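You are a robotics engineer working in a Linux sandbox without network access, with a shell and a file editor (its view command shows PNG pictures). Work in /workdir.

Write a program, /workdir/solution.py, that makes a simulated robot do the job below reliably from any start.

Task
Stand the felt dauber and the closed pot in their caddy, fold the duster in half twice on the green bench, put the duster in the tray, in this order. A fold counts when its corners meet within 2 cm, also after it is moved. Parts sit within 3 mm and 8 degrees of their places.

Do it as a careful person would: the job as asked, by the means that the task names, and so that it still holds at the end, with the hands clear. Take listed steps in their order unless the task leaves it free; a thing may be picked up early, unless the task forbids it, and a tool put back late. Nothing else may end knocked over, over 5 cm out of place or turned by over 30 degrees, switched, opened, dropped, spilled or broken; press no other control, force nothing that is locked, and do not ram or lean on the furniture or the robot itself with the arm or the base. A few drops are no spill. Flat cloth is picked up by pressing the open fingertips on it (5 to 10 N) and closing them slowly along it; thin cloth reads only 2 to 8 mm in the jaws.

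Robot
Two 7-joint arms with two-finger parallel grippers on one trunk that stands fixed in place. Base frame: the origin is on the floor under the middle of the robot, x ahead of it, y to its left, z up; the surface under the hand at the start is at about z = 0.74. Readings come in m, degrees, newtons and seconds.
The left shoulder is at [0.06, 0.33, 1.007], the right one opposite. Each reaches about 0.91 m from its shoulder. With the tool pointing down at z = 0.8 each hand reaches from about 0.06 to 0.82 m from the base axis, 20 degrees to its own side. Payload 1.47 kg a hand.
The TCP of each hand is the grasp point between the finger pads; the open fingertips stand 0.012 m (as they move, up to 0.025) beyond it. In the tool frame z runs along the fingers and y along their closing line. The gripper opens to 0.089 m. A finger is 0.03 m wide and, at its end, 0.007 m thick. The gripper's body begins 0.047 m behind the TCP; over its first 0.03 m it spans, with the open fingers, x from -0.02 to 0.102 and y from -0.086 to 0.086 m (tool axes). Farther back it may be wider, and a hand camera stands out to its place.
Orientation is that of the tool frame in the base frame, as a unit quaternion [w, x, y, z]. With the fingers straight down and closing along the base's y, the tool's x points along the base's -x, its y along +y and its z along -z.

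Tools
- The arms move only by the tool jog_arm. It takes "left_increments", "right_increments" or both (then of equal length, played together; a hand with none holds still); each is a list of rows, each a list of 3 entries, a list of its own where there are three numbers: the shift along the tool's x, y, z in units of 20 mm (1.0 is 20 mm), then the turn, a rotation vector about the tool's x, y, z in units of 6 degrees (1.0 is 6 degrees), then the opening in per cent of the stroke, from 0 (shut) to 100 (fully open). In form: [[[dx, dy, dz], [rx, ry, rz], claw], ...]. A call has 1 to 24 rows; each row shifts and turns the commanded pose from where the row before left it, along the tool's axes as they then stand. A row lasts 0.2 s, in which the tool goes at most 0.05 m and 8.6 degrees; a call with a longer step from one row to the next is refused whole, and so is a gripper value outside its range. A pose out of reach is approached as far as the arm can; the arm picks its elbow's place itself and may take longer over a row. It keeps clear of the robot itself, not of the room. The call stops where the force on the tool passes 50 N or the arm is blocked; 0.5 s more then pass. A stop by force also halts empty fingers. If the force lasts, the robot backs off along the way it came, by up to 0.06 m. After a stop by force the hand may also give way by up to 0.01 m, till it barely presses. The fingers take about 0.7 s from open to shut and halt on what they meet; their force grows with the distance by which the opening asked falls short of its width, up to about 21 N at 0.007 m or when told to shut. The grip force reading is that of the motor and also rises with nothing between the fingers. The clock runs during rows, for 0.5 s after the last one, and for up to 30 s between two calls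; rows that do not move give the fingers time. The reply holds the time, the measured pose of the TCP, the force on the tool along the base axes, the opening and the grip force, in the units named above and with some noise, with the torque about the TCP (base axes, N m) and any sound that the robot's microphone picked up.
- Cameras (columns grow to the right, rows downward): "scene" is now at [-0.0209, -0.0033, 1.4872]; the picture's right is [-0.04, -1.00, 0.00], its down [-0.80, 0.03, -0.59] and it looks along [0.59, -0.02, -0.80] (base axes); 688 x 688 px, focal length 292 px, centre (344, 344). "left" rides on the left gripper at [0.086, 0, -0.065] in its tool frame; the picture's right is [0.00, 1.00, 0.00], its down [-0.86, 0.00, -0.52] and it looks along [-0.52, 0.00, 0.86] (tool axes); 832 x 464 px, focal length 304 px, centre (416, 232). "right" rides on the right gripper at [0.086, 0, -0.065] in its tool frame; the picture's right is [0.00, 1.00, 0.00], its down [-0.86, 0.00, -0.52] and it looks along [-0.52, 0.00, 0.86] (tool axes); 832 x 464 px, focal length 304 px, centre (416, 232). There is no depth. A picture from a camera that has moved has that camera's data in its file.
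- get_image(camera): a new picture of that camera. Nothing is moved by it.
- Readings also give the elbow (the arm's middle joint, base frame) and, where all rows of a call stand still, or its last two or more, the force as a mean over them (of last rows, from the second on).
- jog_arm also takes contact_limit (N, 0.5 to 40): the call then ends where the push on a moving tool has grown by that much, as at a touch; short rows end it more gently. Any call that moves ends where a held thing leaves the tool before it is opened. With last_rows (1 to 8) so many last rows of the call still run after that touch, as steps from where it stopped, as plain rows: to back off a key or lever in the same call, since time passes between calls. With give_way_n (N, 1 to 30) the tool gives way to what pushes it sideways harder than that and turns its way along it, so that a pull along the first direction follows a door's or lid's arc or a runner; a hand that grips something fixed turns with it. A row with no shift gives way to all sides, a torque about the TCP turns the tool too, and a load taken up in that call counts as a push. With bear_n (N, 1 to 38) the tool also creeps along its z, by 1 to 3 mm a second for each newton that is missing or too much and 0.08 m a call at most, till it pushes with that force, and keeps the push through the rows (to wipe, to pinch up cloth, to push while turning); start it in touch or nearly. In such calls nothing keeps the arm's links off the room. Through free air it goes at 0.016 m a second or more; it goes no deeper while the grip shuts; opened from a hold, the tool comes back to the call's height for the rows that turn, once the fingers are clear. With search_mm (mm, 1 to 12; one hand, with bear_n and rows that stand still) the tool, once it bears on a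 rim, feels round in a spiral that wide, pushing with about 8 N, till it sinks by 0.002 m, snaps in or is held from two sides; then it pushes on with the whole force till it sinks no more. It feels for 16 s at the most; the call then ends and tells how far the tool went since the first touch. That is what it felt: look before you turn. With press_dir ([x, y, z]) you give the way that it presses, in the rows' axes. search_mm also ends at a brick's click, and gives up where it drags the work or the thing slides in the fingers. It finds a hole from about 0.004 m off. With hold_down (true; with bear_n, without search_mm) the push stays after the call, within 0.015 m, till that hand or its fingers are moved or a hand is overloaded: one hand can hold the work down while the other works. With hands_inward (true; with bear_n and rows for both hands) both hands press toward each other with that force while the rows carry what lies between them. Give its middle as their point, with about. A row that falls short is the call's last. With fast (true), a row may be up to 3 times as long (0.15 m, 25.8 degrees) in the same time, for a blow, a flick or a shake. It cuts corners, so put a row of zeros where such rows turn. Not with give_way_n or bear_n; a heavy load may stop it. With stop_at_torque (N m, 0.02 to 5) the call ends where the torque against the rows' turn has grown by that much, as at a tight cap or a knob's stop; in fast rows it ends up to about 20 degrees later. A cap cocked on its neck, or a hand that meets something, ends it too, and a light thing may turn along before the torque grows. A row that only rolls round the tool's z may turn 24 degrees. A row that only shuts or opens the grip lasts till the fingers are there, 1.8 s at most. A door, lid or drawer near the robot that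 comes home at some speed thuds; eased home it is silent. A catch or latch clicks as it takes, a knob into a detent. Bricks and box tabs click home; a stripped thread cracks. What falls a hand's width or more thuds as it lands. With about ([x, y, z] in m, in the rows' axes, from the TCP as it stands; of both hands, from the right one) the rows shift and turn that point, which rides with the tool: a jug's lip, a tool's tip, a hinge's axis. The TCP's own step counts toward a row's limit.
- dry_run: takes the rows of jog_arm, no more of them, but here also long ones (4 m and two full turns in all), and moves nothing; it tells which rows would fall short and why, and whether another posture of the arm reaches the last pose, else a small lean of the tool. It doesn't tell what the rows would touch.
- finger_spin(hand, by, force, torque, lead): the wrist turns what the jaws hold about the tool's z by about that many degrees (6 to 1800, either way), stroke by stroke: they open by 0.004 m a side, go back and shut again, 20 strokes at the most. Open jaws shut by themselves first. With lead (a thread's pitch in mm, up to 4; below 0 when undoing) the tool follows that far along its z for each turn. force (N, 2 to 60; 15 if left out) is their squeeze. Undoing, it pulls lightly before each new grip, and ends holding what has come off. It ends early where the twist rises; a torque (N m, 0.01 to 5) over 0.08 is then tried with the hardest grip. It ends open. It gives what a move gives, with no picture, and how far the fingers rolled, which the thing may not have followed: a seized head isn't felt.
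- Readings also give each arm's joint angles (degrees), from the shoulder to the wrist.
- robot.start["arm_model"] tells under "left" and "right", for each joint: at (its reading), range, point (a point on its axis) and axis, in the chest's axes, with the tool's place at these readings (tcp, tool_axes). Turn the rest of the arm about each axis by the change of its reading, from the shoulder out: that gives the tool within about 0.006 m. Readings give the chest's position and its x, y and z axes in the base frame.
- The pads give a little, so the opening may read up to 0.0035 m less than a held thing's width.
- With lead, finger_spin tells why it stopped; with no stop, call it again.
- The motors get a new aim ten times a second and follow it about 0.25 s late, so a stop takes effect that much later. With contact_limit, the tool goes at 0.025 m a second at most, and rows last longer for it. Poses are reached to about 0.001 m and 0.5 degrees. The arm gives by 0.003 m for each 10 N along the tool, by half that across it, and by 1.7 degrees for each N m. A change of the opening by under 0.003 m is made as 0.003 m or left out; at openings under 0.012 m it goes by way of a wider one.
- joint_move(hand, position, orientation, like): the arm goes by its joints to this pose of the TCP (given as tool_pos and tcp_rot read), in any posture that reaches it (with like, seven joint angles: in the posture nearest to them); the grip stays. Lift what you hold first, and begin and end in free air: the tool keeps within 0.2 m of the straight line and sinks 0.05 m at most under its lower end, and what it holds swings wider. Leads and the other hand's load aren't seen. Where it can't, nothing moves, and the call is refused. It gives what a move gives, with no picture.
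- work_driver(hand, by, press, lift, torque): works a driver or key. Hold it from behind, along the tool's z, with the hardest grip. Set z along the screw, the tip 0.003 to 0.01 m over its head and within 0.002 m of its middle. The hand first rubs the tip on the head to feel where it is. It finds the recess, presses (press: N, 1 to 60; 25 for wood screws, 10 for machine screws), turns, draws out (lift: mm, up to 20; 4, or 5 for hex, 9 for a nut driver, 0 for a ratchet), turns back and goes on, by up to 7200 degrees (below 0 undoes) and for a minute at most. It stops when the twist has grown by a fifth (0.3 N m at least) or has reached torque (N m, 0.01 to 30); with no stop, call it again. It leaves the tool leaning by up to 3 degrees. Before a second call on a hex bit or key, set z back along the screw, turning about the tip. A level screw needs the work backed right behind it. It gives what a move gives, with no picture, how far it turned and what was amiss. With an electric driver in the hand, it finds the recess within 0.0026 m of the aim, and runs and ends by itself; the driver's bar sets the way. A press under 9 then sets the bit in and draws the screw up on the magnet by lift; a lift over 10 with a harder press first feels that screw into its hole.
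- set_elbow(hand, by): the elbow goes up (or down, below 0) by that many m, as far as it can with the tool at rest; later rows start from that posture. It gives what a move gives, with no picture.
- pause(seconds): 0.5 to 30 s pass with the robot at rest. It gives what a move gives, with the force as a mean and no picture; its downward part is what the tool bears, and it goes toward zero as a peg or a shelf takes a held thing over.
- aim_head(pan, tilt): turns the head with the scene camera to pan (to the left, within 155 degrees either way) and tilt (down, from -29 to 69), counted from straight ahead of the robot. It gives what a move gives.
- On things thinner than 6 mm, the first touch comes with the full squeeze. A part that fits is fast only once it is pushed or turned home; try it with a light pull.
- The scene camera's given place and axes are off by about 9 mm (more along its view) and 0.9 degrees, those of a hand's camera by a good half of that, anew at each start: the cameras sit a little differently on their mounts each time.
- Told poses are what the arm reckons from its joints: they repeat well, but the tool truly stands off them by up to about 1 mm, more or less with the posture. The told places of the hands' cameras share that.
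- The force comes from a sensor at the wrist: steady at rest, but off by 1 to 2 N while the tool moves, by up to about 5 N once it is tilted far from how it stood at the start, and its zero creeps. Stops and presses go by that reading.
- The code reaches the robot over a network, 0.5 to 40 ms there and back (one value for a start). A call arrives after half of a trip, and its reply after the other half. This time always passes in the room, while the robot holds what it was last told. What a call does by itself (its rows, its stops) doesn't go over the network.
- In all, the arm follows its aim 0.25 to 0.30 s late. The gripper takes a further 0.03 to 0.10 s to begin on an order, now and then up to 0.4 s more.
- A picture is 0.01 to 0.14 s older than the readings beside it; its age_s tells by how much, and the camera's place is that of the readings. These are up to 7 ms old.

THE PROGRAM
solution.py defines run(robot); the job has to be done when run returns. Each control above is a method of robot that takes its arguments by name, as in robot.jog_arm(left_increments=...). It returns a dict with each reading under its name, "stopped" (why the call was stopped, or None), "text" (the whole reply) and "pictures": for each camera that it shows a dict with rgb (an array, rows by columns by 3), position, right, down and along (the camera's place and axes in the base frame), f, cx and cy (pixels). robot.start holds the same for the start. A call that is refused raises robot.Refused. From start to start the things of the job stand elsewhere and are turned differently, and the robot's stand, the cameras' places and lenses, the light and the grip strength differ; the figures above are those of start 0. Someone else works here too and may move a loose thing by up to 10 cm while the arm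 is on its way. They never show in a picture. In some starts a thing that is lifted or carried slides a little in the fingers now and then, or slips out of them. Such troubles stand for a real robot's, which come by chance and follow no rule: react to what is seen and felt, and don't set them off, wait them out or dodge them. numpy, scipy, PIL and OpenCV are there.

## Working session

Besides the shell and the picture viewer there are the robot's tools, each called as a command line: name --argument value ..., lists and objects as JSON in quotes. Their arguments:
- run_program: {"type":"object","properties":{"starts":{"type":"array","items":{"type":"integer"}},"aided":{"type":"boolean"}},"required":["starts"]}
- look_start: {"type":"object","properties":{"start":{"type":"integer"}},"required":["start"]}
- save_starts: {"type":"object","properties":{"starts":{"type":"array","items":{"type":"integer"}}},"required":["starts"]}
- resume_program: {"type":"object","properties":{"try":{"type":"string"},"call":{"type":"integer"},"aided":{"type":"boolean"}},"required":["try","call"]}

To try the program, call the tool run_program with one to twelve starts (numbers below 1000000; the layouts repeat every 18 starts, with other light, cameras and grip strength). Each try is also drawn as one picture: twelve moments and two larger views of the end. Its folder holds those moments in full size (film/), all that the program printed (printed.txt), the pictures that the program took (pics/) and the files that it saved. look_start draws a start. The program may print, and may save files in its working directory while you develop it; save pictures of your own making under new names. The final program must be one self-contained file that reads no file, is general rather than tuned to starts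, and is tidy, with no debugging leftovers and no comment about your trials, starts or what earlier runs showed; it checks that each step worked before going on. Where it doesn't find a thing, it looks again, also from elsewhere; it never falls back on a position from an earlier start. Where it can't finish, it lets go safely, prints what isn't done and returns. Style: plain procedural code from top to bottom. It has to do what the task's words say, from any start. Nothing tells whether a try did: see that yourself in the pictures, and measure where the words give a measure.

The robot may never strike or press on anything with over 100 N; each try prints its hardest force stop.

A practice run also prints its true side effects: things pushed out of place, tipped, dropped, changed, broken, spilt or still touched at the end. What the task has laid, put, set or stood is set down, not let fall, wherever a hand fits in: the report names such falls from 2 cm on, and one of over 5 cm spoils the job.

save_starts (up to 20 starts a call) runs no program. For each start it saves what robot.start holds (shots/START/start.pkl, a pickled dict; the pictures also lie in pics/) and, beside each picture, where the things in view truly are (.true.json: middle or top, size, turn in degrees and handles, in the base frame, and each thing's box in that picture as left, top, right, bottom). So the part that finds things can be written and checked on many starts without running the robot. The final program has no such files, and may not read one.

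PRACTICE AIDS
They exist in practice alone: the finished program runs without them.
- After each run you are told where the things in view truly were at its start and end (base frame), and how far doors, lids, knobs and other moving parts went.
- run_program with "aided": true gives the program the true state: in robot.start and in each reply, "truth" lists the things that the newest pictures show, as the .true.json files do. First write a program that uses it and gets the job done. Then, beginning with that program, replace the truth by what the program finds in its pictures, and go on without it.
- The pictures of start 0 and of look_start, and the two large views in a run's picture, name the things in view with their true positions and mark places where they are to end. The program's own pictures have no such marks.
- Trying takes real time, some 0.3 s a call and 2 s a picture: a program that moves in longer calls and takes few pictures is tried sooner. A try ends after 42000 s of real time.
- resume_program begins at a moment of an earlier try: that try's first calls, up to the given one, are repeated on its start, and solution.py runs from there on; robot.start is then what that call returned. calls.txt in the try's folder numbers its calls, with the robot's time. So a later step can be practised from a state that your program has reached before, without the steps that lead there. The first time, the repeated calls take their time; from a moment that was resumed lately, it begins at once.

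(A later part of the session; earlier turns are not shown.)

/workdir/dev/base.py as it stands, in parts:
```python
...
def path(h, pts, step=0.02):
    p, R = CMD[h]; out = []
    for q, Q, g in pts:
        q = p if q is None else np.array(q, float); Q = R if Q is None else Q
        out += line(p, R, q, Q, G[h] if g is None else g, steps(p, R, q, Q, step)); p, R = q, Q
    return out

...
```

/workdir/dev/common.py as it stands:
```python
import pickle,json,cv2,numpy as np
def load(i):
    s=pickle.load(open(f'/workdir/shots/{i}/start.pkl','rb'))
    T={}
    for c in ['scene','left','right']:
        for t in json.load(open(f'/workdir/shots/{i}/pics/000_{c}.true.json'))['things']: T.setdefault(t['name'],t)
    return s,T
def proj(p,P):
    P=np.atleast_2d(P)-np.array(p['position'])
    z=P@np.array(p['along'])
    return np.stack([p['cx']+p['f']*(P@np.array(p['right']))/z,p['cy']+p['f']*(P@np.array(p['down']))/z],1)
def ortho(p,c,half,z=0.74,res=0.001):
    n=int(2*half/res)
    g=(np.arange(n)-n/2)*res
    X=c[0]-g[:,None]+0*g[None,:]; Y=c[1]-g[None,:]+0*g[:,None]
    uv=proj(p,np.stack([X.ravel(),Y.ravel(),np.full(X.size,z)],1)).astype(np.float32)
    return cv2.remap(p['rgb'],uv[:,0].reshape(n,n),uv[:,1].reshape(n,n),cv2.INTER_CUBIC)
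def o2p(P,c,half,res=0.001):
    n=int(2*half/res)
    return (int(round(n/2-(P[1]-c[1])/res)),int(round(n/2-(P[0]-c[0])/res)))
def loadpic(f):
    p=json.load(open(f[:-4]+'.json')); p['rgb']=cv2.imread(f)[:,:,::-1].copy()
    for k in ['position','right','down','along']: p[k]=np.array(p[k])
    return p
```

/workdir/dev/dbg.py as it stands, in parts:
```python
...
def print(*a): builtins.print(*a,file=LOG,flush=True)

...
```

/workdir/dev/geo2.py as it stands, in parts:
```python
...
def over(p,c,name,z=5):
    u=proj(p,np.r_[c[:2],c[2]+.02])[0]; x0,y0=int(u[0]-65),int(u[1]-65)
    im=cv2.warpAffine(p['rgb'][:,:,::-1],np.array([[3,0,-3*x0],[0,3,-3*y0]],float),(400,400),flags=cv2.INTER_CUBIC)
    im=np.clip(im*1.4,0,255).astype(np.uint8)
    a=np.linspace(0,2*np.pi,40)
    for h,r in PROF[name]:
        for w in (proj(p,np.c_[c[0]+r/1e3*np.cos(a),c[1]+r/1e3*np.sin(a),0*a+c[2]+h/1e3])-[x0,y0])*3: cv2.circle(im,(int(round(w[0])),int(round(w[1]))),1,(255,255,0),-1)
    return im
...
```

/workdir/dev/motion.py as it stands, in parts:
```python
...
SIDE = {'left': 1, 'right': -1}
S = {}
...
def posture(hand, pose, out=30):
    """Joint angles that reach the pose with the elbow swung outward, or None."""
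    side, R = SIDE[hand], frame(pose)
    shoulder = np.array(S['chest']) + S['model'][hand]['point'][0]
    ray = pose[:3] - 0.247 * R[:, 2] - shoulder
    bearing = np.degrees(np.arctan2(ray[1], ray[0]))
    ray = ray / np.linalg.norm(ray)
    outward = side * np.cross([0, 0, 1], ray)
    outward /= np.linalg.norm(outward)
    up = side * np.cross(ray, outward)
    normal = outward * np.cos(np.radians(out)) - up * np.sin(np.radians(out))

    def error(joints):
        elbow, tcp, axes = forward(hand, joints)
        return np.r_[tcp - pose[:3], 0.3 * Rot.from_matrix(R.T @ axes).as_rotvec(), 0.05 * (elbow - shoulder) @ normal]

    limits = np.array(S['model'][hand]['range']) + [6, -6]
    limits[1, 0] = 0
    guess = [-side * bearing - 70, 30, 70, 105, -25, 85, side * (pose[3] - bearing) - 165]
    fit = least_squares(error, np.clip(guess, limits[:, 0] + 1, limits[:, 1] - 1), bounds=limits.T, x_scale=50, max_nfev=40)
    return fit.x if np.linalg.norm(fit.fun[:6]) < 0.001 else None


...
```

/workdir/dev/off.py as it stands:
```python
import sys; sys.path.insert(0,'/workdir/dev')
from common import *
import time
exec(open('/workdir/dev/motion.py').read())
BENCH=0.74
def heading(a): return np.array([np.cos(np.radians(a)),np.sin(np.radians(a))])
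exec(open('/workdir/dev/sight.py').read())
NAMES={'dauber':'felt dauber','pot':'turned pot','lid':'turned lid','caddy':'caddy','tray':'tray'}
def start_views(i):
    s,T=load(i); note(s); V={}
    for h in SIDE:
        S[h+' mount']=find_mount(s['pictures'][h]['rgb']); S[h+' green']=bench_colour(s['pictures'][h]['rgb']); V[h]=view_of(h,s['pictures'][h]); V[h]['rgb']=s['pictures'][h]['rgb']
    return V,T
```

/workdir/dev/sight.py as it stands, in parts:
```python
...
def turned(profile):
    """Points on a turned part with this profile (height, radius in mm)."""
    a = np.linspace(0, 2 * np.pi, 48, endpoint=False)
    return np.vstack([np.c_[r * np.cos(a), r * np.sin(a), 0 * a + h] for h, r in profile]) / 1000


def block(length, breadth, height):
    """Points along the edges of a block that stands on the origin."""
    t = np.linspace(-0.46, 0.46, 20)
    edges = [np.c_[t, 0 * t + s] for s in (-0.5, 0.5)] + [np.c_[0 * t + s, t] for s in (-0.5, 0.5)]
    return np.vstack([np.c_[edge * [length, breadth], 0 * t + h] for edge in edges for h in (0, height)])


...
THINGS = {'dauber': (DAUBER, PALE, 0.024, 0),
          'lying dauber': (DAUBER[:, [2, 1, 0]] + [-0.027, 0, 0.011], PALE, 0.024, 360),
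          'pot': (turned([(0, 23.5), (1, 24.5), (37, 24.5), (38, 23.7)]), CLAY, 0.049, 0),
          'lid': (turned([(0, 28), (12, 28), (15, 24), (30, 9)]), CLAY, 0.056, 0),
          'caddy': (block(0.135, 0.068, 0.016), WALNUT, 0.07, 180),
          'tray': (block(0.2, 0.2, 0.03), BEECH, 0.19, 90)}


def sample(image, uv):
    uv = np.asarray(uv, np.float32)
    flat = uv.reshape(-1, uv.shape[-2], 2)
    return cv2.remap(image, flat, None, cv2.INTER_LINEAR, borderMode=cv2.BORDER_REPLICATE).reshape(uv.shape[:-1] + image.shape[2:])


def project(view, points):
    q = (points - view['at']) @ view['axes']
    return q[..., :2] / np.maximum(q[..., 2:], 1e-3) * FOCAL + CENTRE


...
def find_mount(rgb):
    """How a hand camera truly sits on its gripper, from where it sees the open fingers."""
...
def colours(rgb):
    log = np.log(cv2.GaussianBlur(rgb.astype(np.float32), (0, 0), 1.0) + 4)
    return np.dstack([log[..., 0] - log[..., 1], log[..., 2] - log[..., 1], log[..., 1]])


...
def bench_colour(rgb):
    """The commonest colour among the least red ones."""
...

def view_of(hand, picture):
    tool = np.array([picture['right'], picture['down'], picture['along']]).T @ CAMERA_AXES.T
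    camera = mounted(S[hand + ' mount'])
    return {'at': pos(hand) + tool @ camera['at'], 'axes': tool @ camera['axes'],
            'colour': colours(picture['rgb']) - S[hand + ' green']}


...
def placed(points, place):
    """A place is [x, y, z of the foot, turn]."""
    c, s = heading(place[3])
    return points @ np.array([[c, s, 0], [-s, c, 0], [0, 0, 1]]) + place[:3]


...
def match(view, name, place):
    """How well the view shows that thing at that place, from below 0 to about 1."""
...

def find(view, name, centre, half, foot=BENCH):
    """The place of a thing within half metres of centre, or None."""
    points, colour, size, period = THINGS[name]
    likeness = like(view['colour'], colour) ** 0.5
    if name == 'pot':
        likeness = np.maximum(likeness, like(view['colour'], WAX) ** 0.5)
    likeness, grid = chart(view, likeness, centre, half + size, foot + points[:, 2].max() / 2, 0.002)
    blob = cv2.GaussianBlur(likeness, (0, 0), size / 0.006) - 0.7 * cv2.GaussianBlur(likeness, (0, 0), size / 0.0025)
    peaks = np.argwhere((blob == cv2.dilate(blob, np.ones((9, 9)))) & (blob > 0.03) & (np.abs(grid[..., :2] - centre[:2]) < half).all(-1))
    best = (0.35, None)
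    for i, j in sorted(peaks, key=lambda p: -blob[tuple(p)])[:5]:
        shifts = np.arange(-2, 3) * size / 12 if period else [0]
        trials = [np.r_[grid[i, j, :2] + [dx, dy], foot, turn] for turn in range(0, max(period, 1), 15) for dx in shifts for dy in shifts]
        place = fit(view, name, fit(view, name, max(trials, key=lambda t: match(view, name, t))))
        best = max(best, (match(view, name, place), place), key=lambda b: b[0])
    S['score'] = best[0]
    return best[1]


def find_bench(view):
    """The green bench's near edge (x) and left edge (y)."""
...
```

View /workdir/dev/v.png

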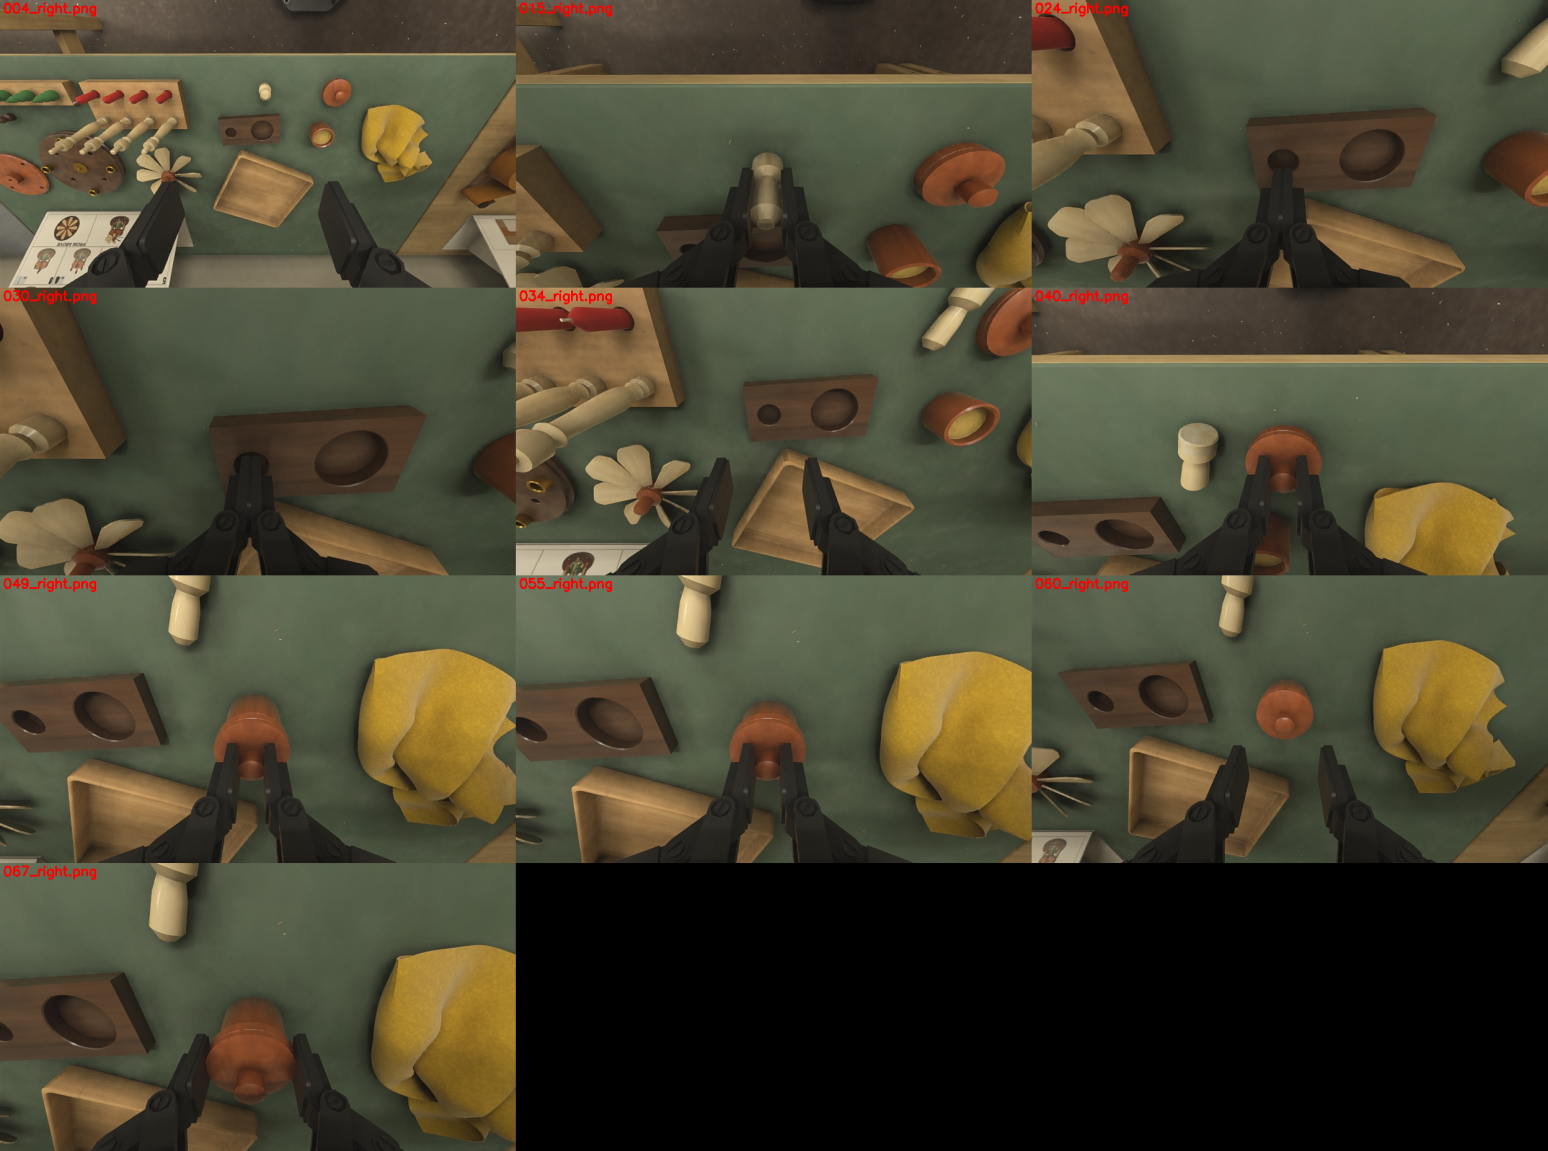

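```bash
cd /workdir/dev; cat > t4.py <<'E'
from off import *
s,T=load(0); S.update(model=s['arm_model'],chest=s['chest position'])
print(np.array(S['model']['right']['range']).tolist())
for h,sd in SIDE.items():
    for r in (0.18,0.2,0.22,0.24,0.26,0.69,0.70,0.71,0.72):
        j=posture(h,np.array([0.06+r,sd*0.33,0.77,180+sd*0 if sd>0 else -180,0,0,0]))
        print(h,r,None if j is None else j.round())
for i in range(18):
    s,T=load(i); out='%2d'%i
    for n in ['felt dauber','turned pot','turned lid','caddy']:
        c=T[n]['centre']; out+=' | '+n[-3:]
        for h,yaws in (('right',[-90]),('left',[270,240])):
            out+=' '+''.join('+' if all(posture(h,np.array([c[0],c[1],z,y,0,0,0])) is not None for z in (0.78,0.87)) else '-' for y in yaws)
    print(out)
E
python3 t4.py
```

```text
[[-175.0, 175.0], [-116.0, 118.0], [-175.0, 175.0], [-3.0, 181.0], [-175.0, 175.0], [-95.0, 178.0], [-175.0, 175.0]]
left 0.18 None
left 0.2 None
left 0.22 [-135.   37.  116.  175.  -58.   40.   37.]
left 0.24 [-128.   34.  111.  171.  -58.   38.   38.]
left 0.26 [-120.   32.  106.  167.  -57.   37.   39.]
left 0.69 [-16.  62.  30.  60. -30.  65.  13.]
left 0.7 [-14.  65.  29.  54. -29.  67.  11.]
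left 0.71 [-12.  69.  28.  47. -28.  70.  10.]
left 0.72 [ -8.  73.  26.  36. -26.  74.   7.]
right 0.18 None
right 0.2 None
right 0.22 [-135.   37.  116.  175.  -58.   40.   37.]
right 0.24 [-128.   34.  111.  171.  -58.   38.   38.]
right 0.26 [-120.   32.  106.  167.  -57.   37.   39.]
right 0.69 [-16.  62.  30.  60. -30.  65.  13.]
right 0.7 [-14.  65.  29.  54. -29.  67.  11.]
right 0.71 [-12.  69.  28.  46. -28.  70.  10.]
right 0.72 [ -8.  74.  26.  36. -26.  74.   7.]
 0 | ber + ++ | pot + ++ | lid + ++ | ddy + --
 1 | ber + -- | pot + ++ | lid + ++ | ddy + ++
 2 | ber + ++ | pot + ++ | lid + ++ | ddy + ++
 3 | ber + ++ | pot + ++ | lid + ++ | ddy + ++
 4 | ber + -- | pot + ++ | lid + ++ | ddy + --
 5 | ber + ++ | pot + ++ | lid + ++ | ddy + --
 6 | ber + ++ | pot - ++ | lid + ++ | ddy + ++
 7 | ber - ++ | pot + ++ | lid + ++ | ddy + ++
 8 | ber + ++ | pot + ++ | lid + -- | ddy + --
 9 | ber + ++ | pot + ++ | lid + ++ | ddy + ++
10 | ber + -- | pot + ++ | lid + ++ | ddy + ++
11 | ber + ++ | pot - ++ | lid + ++ | ddy + ++
12 | ber + ++ | pot + ++ | lid + ++ | ddy + ++
13 | ber + ++ | pot + ++ | lid + ++ | ddy + ++
14 | ber + ++ | pot + ++ | lid + ++ | ddy + ++
15 | ber + ++ | pot + ++ | lid + ++ | ddy + ++
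16 | ber + ++ | pot + ++ | lid + ++ | ddy + ++
17 | ber + -- | pot + ++ | lid + ++ | ddy + ++
```

```bash
cd /workdir/dev; cat > t5.py <<'E'
from off import *
# caddy top, rectified, over several views
rows=[]
for i in range(18):
    V,T=start_views(i); t=T['caddy']; best=None
    for h in SIDE:
        p=find(V[h],'caddy',np.array(t['centre'][:2]),0.05)
        if p is None: continue
        p[3]=t['yaw']+(p[3]-t['yaw']+90)%180-90
        g=np.stack(np.meshgrid(np.arange(-0.08,0.08,0.0005),np.arange(-0.045,0.045,0.0005),[0.016]),-1)[:,:,0]
        im=cv2.remap(V[h]['rgb'],project(V[h],placed(g,p)).astype(np.float32),None,cv2.INTER_CUBIC)[:,:,::-1]
        rows.append(np.clip(im*1.8,0,255).astype(np.uint8))
print(len(rows)); m=np.mean(rows,0).astype(np.uint8); rows=[m]+rows[:19]
rows+=[m*0]*(-len(rows)%4)
cv2.imwrite('v.png',np.vstack([np.hstack(rows[k:k+4]) for k in range(0,len(rows),4)]))
E
python3 t5.py
```

```text
33
```

View /workdir/dev/v.png

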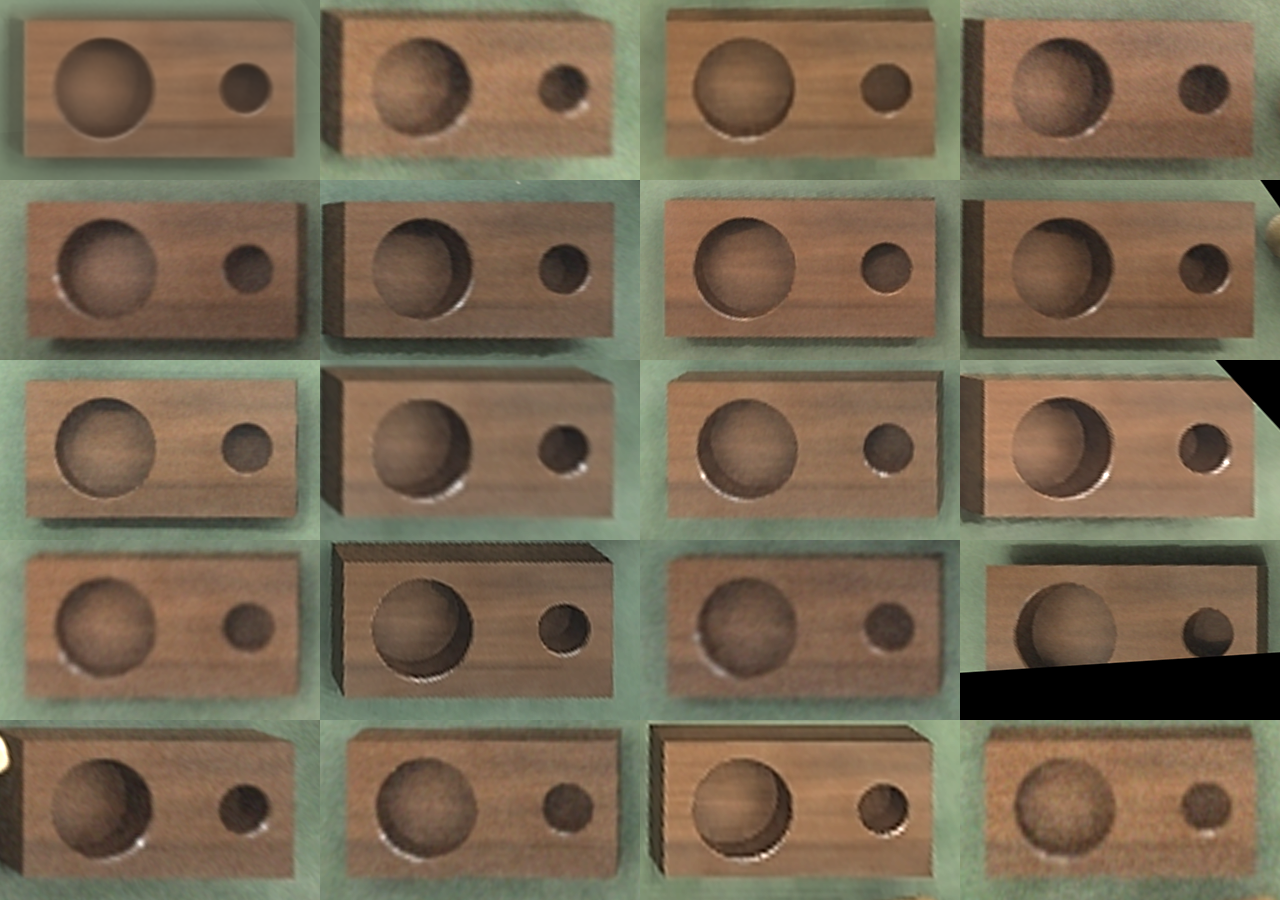

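```bash
cd /workdir/dev; cat > t4.py <<'E'
from off import *
s,T=load(0); S.update(model=s['arm_model'],chest=s['chest position'])
import time
for z in (0.78,0.87): print(posture('right',np.array([0.39,-0.17,z,-90,0,0,0])))
rng=np.random.default_rng(0); bad=0; t0=time.time()
for k in range(400):
    h=['left','right'][k%2]; sd=SIDE[h]; r=rng.uniform(0.26,0.66); az=rng.uniform(-70,25); z=rng.uniform(0.77,1.0); rel=rng.uniform(10,310)
    p=np.array([0.06+r*np.cos(np.radians(az)),sd*(0.33+r*np.sin(np.radians(az))),z,sd*(az+rel),0,0,0])
    if posture(h,p) is None: bad+=1; print(h,'r%.2f az%.0f z%.2f rel%.0f'%(r,az,z,rel))
print(bad,(time.time()-t0)/400)
E
python3 t4.py
```

```text
[-60.17938883  28.72020907  81.05905287 146.85087637 -48.71111803
  39.17666337 -28.92423973]
[-83.45205691  31.10130839 110.87975187 144.21503408 -36.59907173
  54.04707332 -35.89232588]
right r0.41 az-60 z0.91 rel288
right r0.40 az-0 z0.91 rel72
right r0.40 az-27 z0.91 rel18
right r0.33 az-19 z0.91 rel35
right r0.39 az-11 z0.89 rel32
right r0.39 az17 z0.91 rel39
6 0.014283472895622254
```

```bash
cd /workdir/dev; sed -i 's/guess = \[-side \* bearing - 70, 30, 70, 105, -25, 85, side \* (pose\[3\] - bearing) - 165\]/guess = [-side * bearing - 60, 40, 70, 120, -35, 55, side * (pose[3] - bearing) - 155]/; s/max_nfev=40/max_nfev=60/' motion.py; sed -i 's/range(400)/range(1500)/; s/rng.uniform(0.77,1.0)/rng.uniform(0.77,1.08)/; s/r=rng.uniform(0.26,0.66)/r=rng.uniform(0.24,0.62)/' t4.py; python3 t4.py
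```

```text
[-60.17938896  28.72021     81.05905305 146.85087625 -48.71111888
  39.17666409 -28.92423917]
[-83.45205632  31.10130923 110.87975143 144.21503398 -36.59907258
  54.04707386 -35.89232523]
0 0.043325726389884946
```

```bash
mkdir -p /workdir/src; cd /workdir/src; cat > a_motion.py <<'E'
"""Stands the dauber and the closed pot in their caddy, folds the duster twice and lays it in the tray.

A pose is [x, y, z, yaw, lean x, lean y, opening]: the TCP in metres, the turn of the hand about the upright
and the lean of its fingertips in degrees, and the opening in per cent.
"""
import cv2
import numpy as np
from scipy.optimize import least_squares
from scipy.spatial.transform import Rotation as Rot

BENCH = 0.74     # height of the bench
TIP = 0.025      # from the TCP to the tips of the shut fingers
STROKE = 0.0888  # full opening of the fingers
SIDE = {'left': 1, 'right': -1}
S = {}    # the robot, its last reply and what has been measured
AIM = {}  # the commanded pose of each hand
AT = {}   # where each rigid thing was last seen


def heading(degrees):
    return np.array([np.cos(np.radians(degrees)), np.sin(np.radians(degrees))])


def bearing(vector):
    return np.degrees(np.arctan2(vector[1], vector[0]))


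def length(vector):
    return np.linalg.norm(vector, axis=-1)


def unit(vector):
    return vector / max(length(vector), 1e-9)


def nearest(angle, wanted, period=360):
    return wanted + (angle - wanted + period / 2) % period - period / 2


# ---------------------------------------------------------------- moving

def pos(hand):
    return np.array(S['reply'][hand + '_tool_pos'], float)


def width(hand):
    return S['reply'][hand + '_grip_width']


def frame(pose):
    """The tool's axes in a pose."""
    lean = Rot.from_rotvec(np.radians([pose[5], -pose[4], 0]))
    return (lean * Rot.from_euler('z', pose[3], degrees=True)).as_matrix() @ np.diag([-1., 1, -1])


def measured(hand):
    """The pose that the readings tell."""
    w, x, y, z = S['reply'][hand + '_tcp_rot']
    axes = Rot.from_quat([x, y, z, w]).as_matrix()
    lean = np.degrees(np.arccos(np.clip(-axes[2, 2], -1, 1))) * unit(axes[:2, 2])
    upright = Rot.from_rotvec(np.radians([-lean[1], lean[0], 0])).as_matrix() @ axes
    return np.r_[pos(hand), nearest(bearing(-upright[:, 0]), AIM[hand][3]), lean, AIM[hand][6]]


def pose_of(hand, xy=None, z=None, yaw=None, lean=None, grip=None):
    """The hand's commanded pose with some entries changed."""
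    pose = AIM[hand].copy()
    for value, entry in ((xy, slice(0, 2)), (z, 2), (yaw, 3), (lean, slice(4, 6)), (grip, 6)):
        if value is not None:
            pose[entry] = value
    return pose


def shoulder(hand):
    return S['chest'] + S['model'][hand]['point'][0]


def wrist_ray(hand, pose):
    return pose[:3] - 0.247 * frame(pose)[:, 2] - shoulder(hand)


def in_reach(hand, pose):
    return 0.235 < length(wrist_ray(hand, pose)) < 0.705


def leaned(hand, pose):
    """The pose with as much added lean as brings it within reach."""
    pose, away = pose.copy(), unit((pose[:3] - shoulder(hand))[:2])
    while not in_reach(hand, pose) and length(pose[4:6]) < 45:
        pose[4:6] += away * np.sign(length(wrist_ray(hand, pose)) - 0.5)
    return pose


def forward(hand, joints):
    """Elbow, TCP and tool axes at these joint angles."""
    model = S['model'][hand]
    turns = Rot.from_rotvec(np.array(model['axis']) * np.radians(joints - model['at'])[:, None]).as_matrix()
    axes, shift, points = np.eye(3), S['chest'], []
    for turn, point in zip(turns, np.array(model['point'])):
        points.append(axes @ point + shift)
        shift = shift + axes @ (point - turn @ point)
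        axes = axes @ turn
    return points[3], axes @ model['tcp'] + shift, axes @ np.array(model['tool_axes']).T


def posture(hand, pose):
    """Joint angles that reach the pose with the elbow swung outward, or None."""
    side, wanted, ray = SIDE[hand], frame(pose), unit(wrist_ray(hand, pose))
    outward = unit(side * np.cross([0, 0, 1], ray))
    normal = heading(-30) @ [outward, side * np.cross(ray, outward)]

    def miss(joints):
        elbow, tcp, axes = forward(hand, joints)
        return np.r_[tcp - pose[:3], 0.3 * Rot.from_matrix(wanted.T @ axes).as_rotvec(), 0.05 * (elbow - shoulder(hand)) @ normal]

    limits = np.array(S['model'][hand]['range']) + [6, -6]
    limits[1, 0] = 0
    guess = [-side * bearing(ray) - 60, 40, 70, 120, -35, 55, side * (pose[3] - bearing(ray)) - 155]
    solved = least_squares(miss, np.clip(guess, limits[:, 0] + 1, limits[:, 1] - 1), bounds=limits.T, x_scale=50, max_nfev=60)
    return solved.x if length(solved.fun[:6]) < 0.001 else None


def swing(hand, pose):
    """Moves by the joints into a roomy posture. True if that was possible."""
    joints = posture(hand, pose)
    if joints is None:
        return False
    x, y, z, w = Rot.from_matrix(frame(pose)).as_quat()
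    try:
        S['reply'] = S['robot'].joint_move(hand=hand, position=pose[:3].tolist(), orientation=[w, x, y, z], like=joints.tolist())
    except S['robot'].Refused:
        return False
    AIM[hand] = np.r_[pose[:6], AIM[hand][6]]
    if S['reply']['stopped']:
        AIM[hand] = measured(hand)
    return not S['reply']['stopped']


def play(paths, **options):
    """Runs equally long lists of poses, one row each. True if they were run to the end."""
    for first in range(0, len(next(iter(paths.values()))), 24):
        rows = {hand + '_increments': [] for hand in paths}
        for hand, poses in paths.items():
            for pose in poses[first:first + 24]:
                back = frame(AIM[hand]).T
                shift = back @ (pose[:3] - AIM[hand][:3]) / 0.02
                turn = np.degrees(Rot.from_matrix(back @ frame(pose)).as_rotvec()) / 6
                rows[hand + '_increments'].append([shift.tolist(), turn.tolist(), float(np.clip(pose[6], 0, 100))])
                AIM[hand] = pose
        S['reply'] = S['robot'].jog_arm(**rows, **options)
        cut = S['reply']['stopped'] or 'out of reach' in S['reply']['text']
        for hand in paths:
            if cut or 'bear_n' in options or length(pos(hand) - AIM[hand][:3]) > 0.015:
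                AIM[hand] = measured(hand)
        if cut:
            return False
    return True


def travel(ways, step=0.035, rest=0, **options):
    """Takes one hand, or both in step, through their lists of poses."""
    paths = {hand: [AIM[hand]] for hand in ways}
    for goals in zip(*ways.values()):
        changes = [goal - paths[hand][-1] for hand, goal in zip(ways, goals)]
        count = max(max(length(d[:3]) / step, (abs(d[3]) + length(d[4:6])) / 8, 1) for d in changes)
        for hand, goal in zip(ways, goals):
            paths[hand] += list(np.linspace(paths[hand][-1], goal, int(np.ceil(count - 1e-6)) + 1)[1:])
    return play({hand: path[1:] + [path[-1]] * rest for hand, path in paths.items()}, **options)


def move(hand, xy=None, z=None, yaw=None, lean=None, grip=None, **options):
    return travel({hand: [pose_of(hand, xy, z, yaw, lean, grip)]}, **options)


def rise(hand, z):
    """Lifts a hand that is lower than z. A stop that letting go has caused is passed over."""
    for _ in range(2):
        if AIM[hand][2] < z - 0.005:
            travel({hand: [leaned(hand, pose_of(hand, z=z))]})


def hover(hand, xy, z, yaw, grip=None, lean=(0, 0)):
    """Takes an empty hand over everything on the bench to a pose. True if it got there."""
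    goal = leaned(hand, pose_of(hand, xy, z, yaw, lean, grip))
    far = length(goal[:2] - AIM[hand][:2]) > 0.2 or abs(yaw - AIM[hand][3]) > 40
    level = max(z, 0.98 if far else 0.85)
    rise(hand, level)
    above = leaned(hand, pose_of(hand, xy, level, yaw, lean, grip))
    if far:
        swing(hand, above)
    return travel({hand: [above, goal]}) or travel({hand: [above, goal]})


def park(hand):
    hover(hand, (0.42, SIDE[hand] * 0.47), 1.05, 180 * SIDE[hand] + 90, 100)
E
python3 - <<'E'
s=open('/workdir/dev/sight.py').read()
s=s.replace("block(0.2, 0.2, 0.03)","block(0.21, 0.21, 0.03)")
s=s.replace('''def view_of(hand, picture):
''','''def look(hand):
    """A new view from the hand's camera: its place, its axes and its colours."""
    picture = S['robot'].get_image(camera=hand)['pictures'][hand]
''')
s=s.replace("    S['score'] = best[0]\n","")
s=s.replace("    return best[1]\n","    return orient_caddy(view, best[1]) if name == 'caddy' and best[1] is not None else best[1]\n")
s=s.replace('''def find(view, name''','''def orient_caddy(view, place):
    """Of the caddy's two ways round, the one that puts its small hole on a dark spot, or the one known already."""
    if 'caddy' in AT:
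        return np.r_[place[:3], nearest(place[3], AT['caddy'][3], 180)]
    rings = np.array([turned([(16, radius)]) + [SEATS['dauber'][0], 0, 0] for radius in (9, 17)])
    ways = [place, place + [0, 0, 0, 180]]
    return max(ways, key=lambda way: np.diff(sample(view['colour'], project(view, placed(rings, way)))[..., 2].mean(1))[0])


def find(view, name''')
s=s.replace('''BEECH, 0.19, 90)}
''','''BEECH, 0.19, 90)}
# Where the foot of each part belongs, in the caddy's axes.
SEATS = {'dauber': (0.043, 0, 0.004), 'pot': (-0.0276, 0, 0.004), 'lid': (-0.0276, 0, 0.034)}
''')
open('/workdir/src/b_sight.py','w').write(s)
E
cat > c_parts.py <<'E'


# ---------------------------------------------------------------- dauber, pot and lid

# For each part: the height of the grip over its foot, its width there and the opening to come down with.
GRIPS = {'dauber': (0.047, 0.019, 50), 'pot': (0.041, 0.049, 80), 'lid': (0.045, 0.018, 50)}
YAW = {'left': 255, 'right': -90}


def take_turn(hand):
    """Makes room for this hand by parking the other one."""
    other = 'left' if hand == 'right' else 'right'
    if SIDE[other] * AIM[other][1] < 0.4 or AIM[other][2] < 1:
        park(other)


def survey(names):
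    """Looks over the bench, stretch by stretch, till these things are found. True if all are."""
    take_turn('right')
    missing = set(names)
    for ahead, right in ((0.17, 0.42), (0.17, 0.58), (0.17, 0.28), (0.33, 0.45), (0.05, 0.45), (0.3, 0.28)):
        spot = S['corner'] + [ahead, -right]
        hover('right', (max(spot[0], 0.32), spot[1]), 1.05, -90, 100)
        view = look('right')
        for name in sorted(missing):
            place = find(view, name, spot, 0.25)
            if place is not None:
                AT[name] = place
                missing.remove(name)
        if not missing:
            return True
    return False


def inspect(hand, name, yaw, z):
    """Brings the hand over a thing and finds it anew, till it is where it was expected. True if it is."""
    for _ in range(4):
        hover(hand, AT[name][:2], z, yaw, 100)
        place = find(look(hand), name, AT[name], 0.04, AT[name][2])
        if place is None:
            return False
        shift, AT[name] = length((place - AT[name])[:2]), place
        if shift < 0.008:
            return True
    return False


def seat_of(name):
    return placed(np.array(SEATS[name]), AT['caddy'])


def others(name):
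    """Points on the rigid things besides this one."""
    return np.vstack([placed(THINGS[other][0], AT[other]) for other in AT if other != name])


def choose_grip(name):
    """A hand that reaches the part and its seat, and a yaw at which the fingers have room."""
    near = others(name) - AT[name][:3]
    near = near[near[:, 2] > 0.02, :2]
    choices = []
    for hand in ('right', 'left'):
        for turn in (0, -30, 30, -60, 60, -90):
            yaw = YAW[hand] + turn
            crowd = np.sum((abs(near @ heading(yaw)) < 0.022) & (abs(near @ heading(yaw + 90)) < GRIPS[name][2] / 200 * STROKE + 0.02))
            lean = sum(length(leaned(hand, pose_of(hand, spot[:2], BENCH + 0.05, yaw, (0, 0)))[4:6]) for spot in (AT[name], seat_of(name)))
            choices.append((lean + crowd, len(choices), hand, yaw))
    return min(choices)[2:]


def holds(hand, name):
    return abs(width(hand) - GRIPS[name][1]) < 0.006


def pick(hand, name):
    """Comes down on a standing part and grips it. True if it is held."""
    height, _, opening = GRIPS[name]
    move(hand, AT[name][:2], AT[name][2] + height + 0.05, grip=opening, rest=1)
    if move(hand, z=AT[name][2] + height, lean=(0, 0), step=0.005, contact_limit=4):
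        move(hand, grip=0)
    return holds(hand, name)


def let_go(hand, name):
    move(hand, grip=(GRIPS[name][1] + 0.014) / STROKE * 100, rest=1)
    rise(hand, 0.86)


def carry(hand, name, spot):
    """Carries the held part just over what is in the way, to above a spot. True if it is still held."""
    points, way = others(name), spot[:2] - AIM[hand][:2]
    along = np.clip((points[:, :2] - AIM[hand][:2]) @ unit(way), 0, length(way))
    in_way = length(points[:, :2] - AIM[hand][:2] - np.outer(along, unit(way))) < THINGS[name][2] / 2 + 0.012
    z = np.max(points[in_way, 2], initial=spot[2] + 0.012) + 0.012 + GRIPS[name][0]
    travel({hand: [pose_of(hand, z=z), pose_of(hand, spot[:2], z, YAW[hand], (0, 0))]}, step=0.02, rest=1)
    return holds(hand, name)


def insert(hand, name):
    """Lowers the held part into its seat, feeling for it if need be. True if it has sunk in."""
    home = seat_of(name)[2] + GRIPS[name][0]
    if move(hand, z=home - 0.006, step=0.005, contact_limit=4):
        return False
    if home + 0.003 < pos(hand)[2] < home + 0.016:
        play({hand: [AIM[hand]] * 3}, bear_n=10, search_mm=6)
    elif pos(hand)[2] < home + 0.003:
        play({hand: [AIM[hand]] * 3}, bear_n=10)
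    return pos(hand)[2] < home + 0.003


def seated(hand, name):
    """Looks at the caddy from above. True if the part is seen in its seat."""
    for _ in range(2):
        hover(hand, seat_of('pot')[:2] / 2 + seat_of('dauber')[:2] / 2, 0.9, YAW[hand], 100)
        view = look(hand)
        caddy = find(view, 'caddy', AT['caddy'], 0.04)
        if caddy is not None:
            AT['caddy'] = caddy
            seat = seat_of(name)
            place = find(view, name, seat, 0.02, seat[2])
            if place is not None:
                AT[name] = place
            return place is not None and length(place[:2] - seat[:2]) < 0.004
        if not survey(['caddy']):
            return False
    return False


def stow(name):
    """Brings a part to its seat. True once it is seen there."""
    for _ in range(6):
        hand, yaw = choose_grip(name)
        take_turn(hand)
        if seated(hand, name):
            return True
        if not inspect(hand, name, yaw, 0.87):
            survey([name])
            continue
        start = AT[name].copy()
        if pick(hand, name) and carry(hand, name, seat_of(name)) and not insert(hand, name) and carry(hand, name, start):
            move(hand, z=start[2] + GRIPS[name][0] - 0.01, step=0.005, contact_limit=4)
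        let_go(hand, name)
    return seated(hand, name)
E
cat > e_main.py <<'E'


# ---------------------------------------------------------------- the job

def begin(robot):
    S.update(robot=robot, reply=robot.start, model=robot.start['arm_model'], chest=np.array(robot.start['chest position']))
    AT.clear()
    for hand, side in SIDE.items():
        picture = robot.start['pictures'][hand]['rgb']
        S[hand + ' mount'], S[hand + ' green'] = find_mount(picture), bench_colour(picture)
        yaw = bearing(pos(hand) - shoulder(hand)) + side * (robot.start[hand + '_joint angles'][6] + 170)
        AIM[hand] = np.array([0, 0, 0, yaw, 0, 0, 100.])
        AIM[hand] = measured(hand)


def run(robot):
    begin(robot)
    park('left')
    S['corner'] = np.array(find_bench(look('left')))
    if not survey(['caddy', 'dauber', 'pot', 'lid', 'tray']):
        return
    for name in ('dauber', 'pot', 'lid'):
        if not stow(name):
            print('Not done:', name)
    park('right')
E
cat > z_dev.py <<'E'


# ================= development hooks
import functools, builtins, traceback, time
LOG = open('log.txt', 'w')
def log(*a): builtins.print('t%.0f' % S['reply']['time'] if 'reply' in S else '', *a, file=LOG, flush=True)
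TN = {'dauber': 'felt dauber', 'lying dauber': 'felt dauber', 'pot': 'turned pot', 'lid': 'turned lid'}
TRUE = {}
def _upd(r):
    t = r.get('truth')
    if isinstance(t, dict): t = t.get('things', t)
    for x in t or []: TRUE[x['name']] = x
def mm(v): return '(' + ' '.join('%.0f' % (1000 * x) for x in v) + ')'
def tpos(name):
    t = TRUE.get(TN.get(name, name))
    return None if t is None else np.array((t.get('centre') or t['top'])[:2])
def tstate(name):
    t = TRUE.get(TN.get(name, name))
    return '' if t is None or 'foot_top_z' not in t else '%s foot %.1f tilt %s' % (mm(t['centre'][:2]), t['foot_top_z'][0] * 1000, t['tilt'])
def gaps():
    t = TRUE.get('duster')
    if t is None: return ''
    C = np.array(t['own_corners']); d = lambda i, j: np.linalg.norm(C[i] - C[j]) * 1000
    return 'gaps 01 %.0f 23 %.0f 03 %.0f 12 %.0f 02 %.0f 13 %.0f top %.0f open %.2f ' % (d(0, 1), d(2, 3), d(0, 3), d(1, 2), d(0, 2), d(1, 3), t['top_z'] * 1000, t['lies_open']) + ''.join(mm(c) for c in C)
class Spy:
    def __init__(self, r): self.r = r; self.start = r.start; self.Refused = r.Refused; _upd(r.start)
    def __getattr__(self, k):
        f = getattr(self.r, k)
        def g(**kw):
            try: r = f(**kw)
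            except self.Refused as e: log('  REFUSED', k, str(e)[:150]); raise
            _upd(r)
            if k == 'get_image': S['pic'] = r['pictures'][kw['camera']]
            if r.get('stopped') and 'as much as was asked' not in r['stopped']: log('  STOP', k, r['stopped'][:160])
            if 'out of reach' in r.get('text', ''): log('  SHORT', [l[-90:] for l in r['text'].split('\n') if 'out of reach' in l][:1], {h: AIM[h].round(2).tolist() for h in SIDE if h + '_increments' in kw})
            if 'search_mm' in kw: log('  SEARCH', r['text'].split('\n')[-1][-200:])
            return r
        return g
def hook(name, after):
    if name not in globals(): return
    f = globals()[name]
    @functools.wraps(f)
    def g(*a, **k):
        r = f(*a, **k)
        try: after(r, *a, **k)
        except Exception: log('hook', name, traceback.format_exc()[-300:])
        return r
    globals()[name] = g
def _find(r, view, name, *a, **k):
    t = tpos(name)
    log(' find', name, None if r is None else '%s %.0f sc%.2f err%s' % (mm(r[:2]), r[3], match(view, name, r), mm(r[:2] - t) if t is not None else ''), tstate(name) if r is None or (t is not None and length(r[:2] - t) > 0.004) else '')
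hook('find', _find)
hook('swing', lambda r, h, p: r or log('  NOSWING', h, p.round(2).tolist()))
for _n in ('pick', 'carry', 'insert', 'seated'):
    hook(_n, lambda r, h, name, *a, _n=_n: log(_n, h, name, r, mm(pos(h)), 'w%.1f' % (width(h) * 1000), 'F', np.round(S['reply'][h + '_force']).tolist(), tstate(name)))
hook('stow', lambda r, name: log('STOW', name, r))
hook('find_bench', lambda r, v: log('bench', mm(r), mm(np.array(TRUE['green bench']['top'][:2]) + [-0.34, 0.64]) if 'green bench' in TRUE else ''))
_run = run
def run(robot):
    try: _run(Spy(robot))
    except Exception: log(traceback.format_exc()); raise
E
cat > mk.sh <<'E'
#!/bin/sh
cd /workdir/src
if [ "$1" = final ]; then cat [a-e]_*.py > ../solution.py; else cat [a-e]_*.py z_*.py $1 > ../solution.py; fi
python3 -m pyflakes ../solution.py 2>/dev/null || python3 -m py_compile ../solution.py
E
chmod +x mk.sh; ./mk.sh; wc -l ../solution.py
```

```text
647 ../solution.py
```

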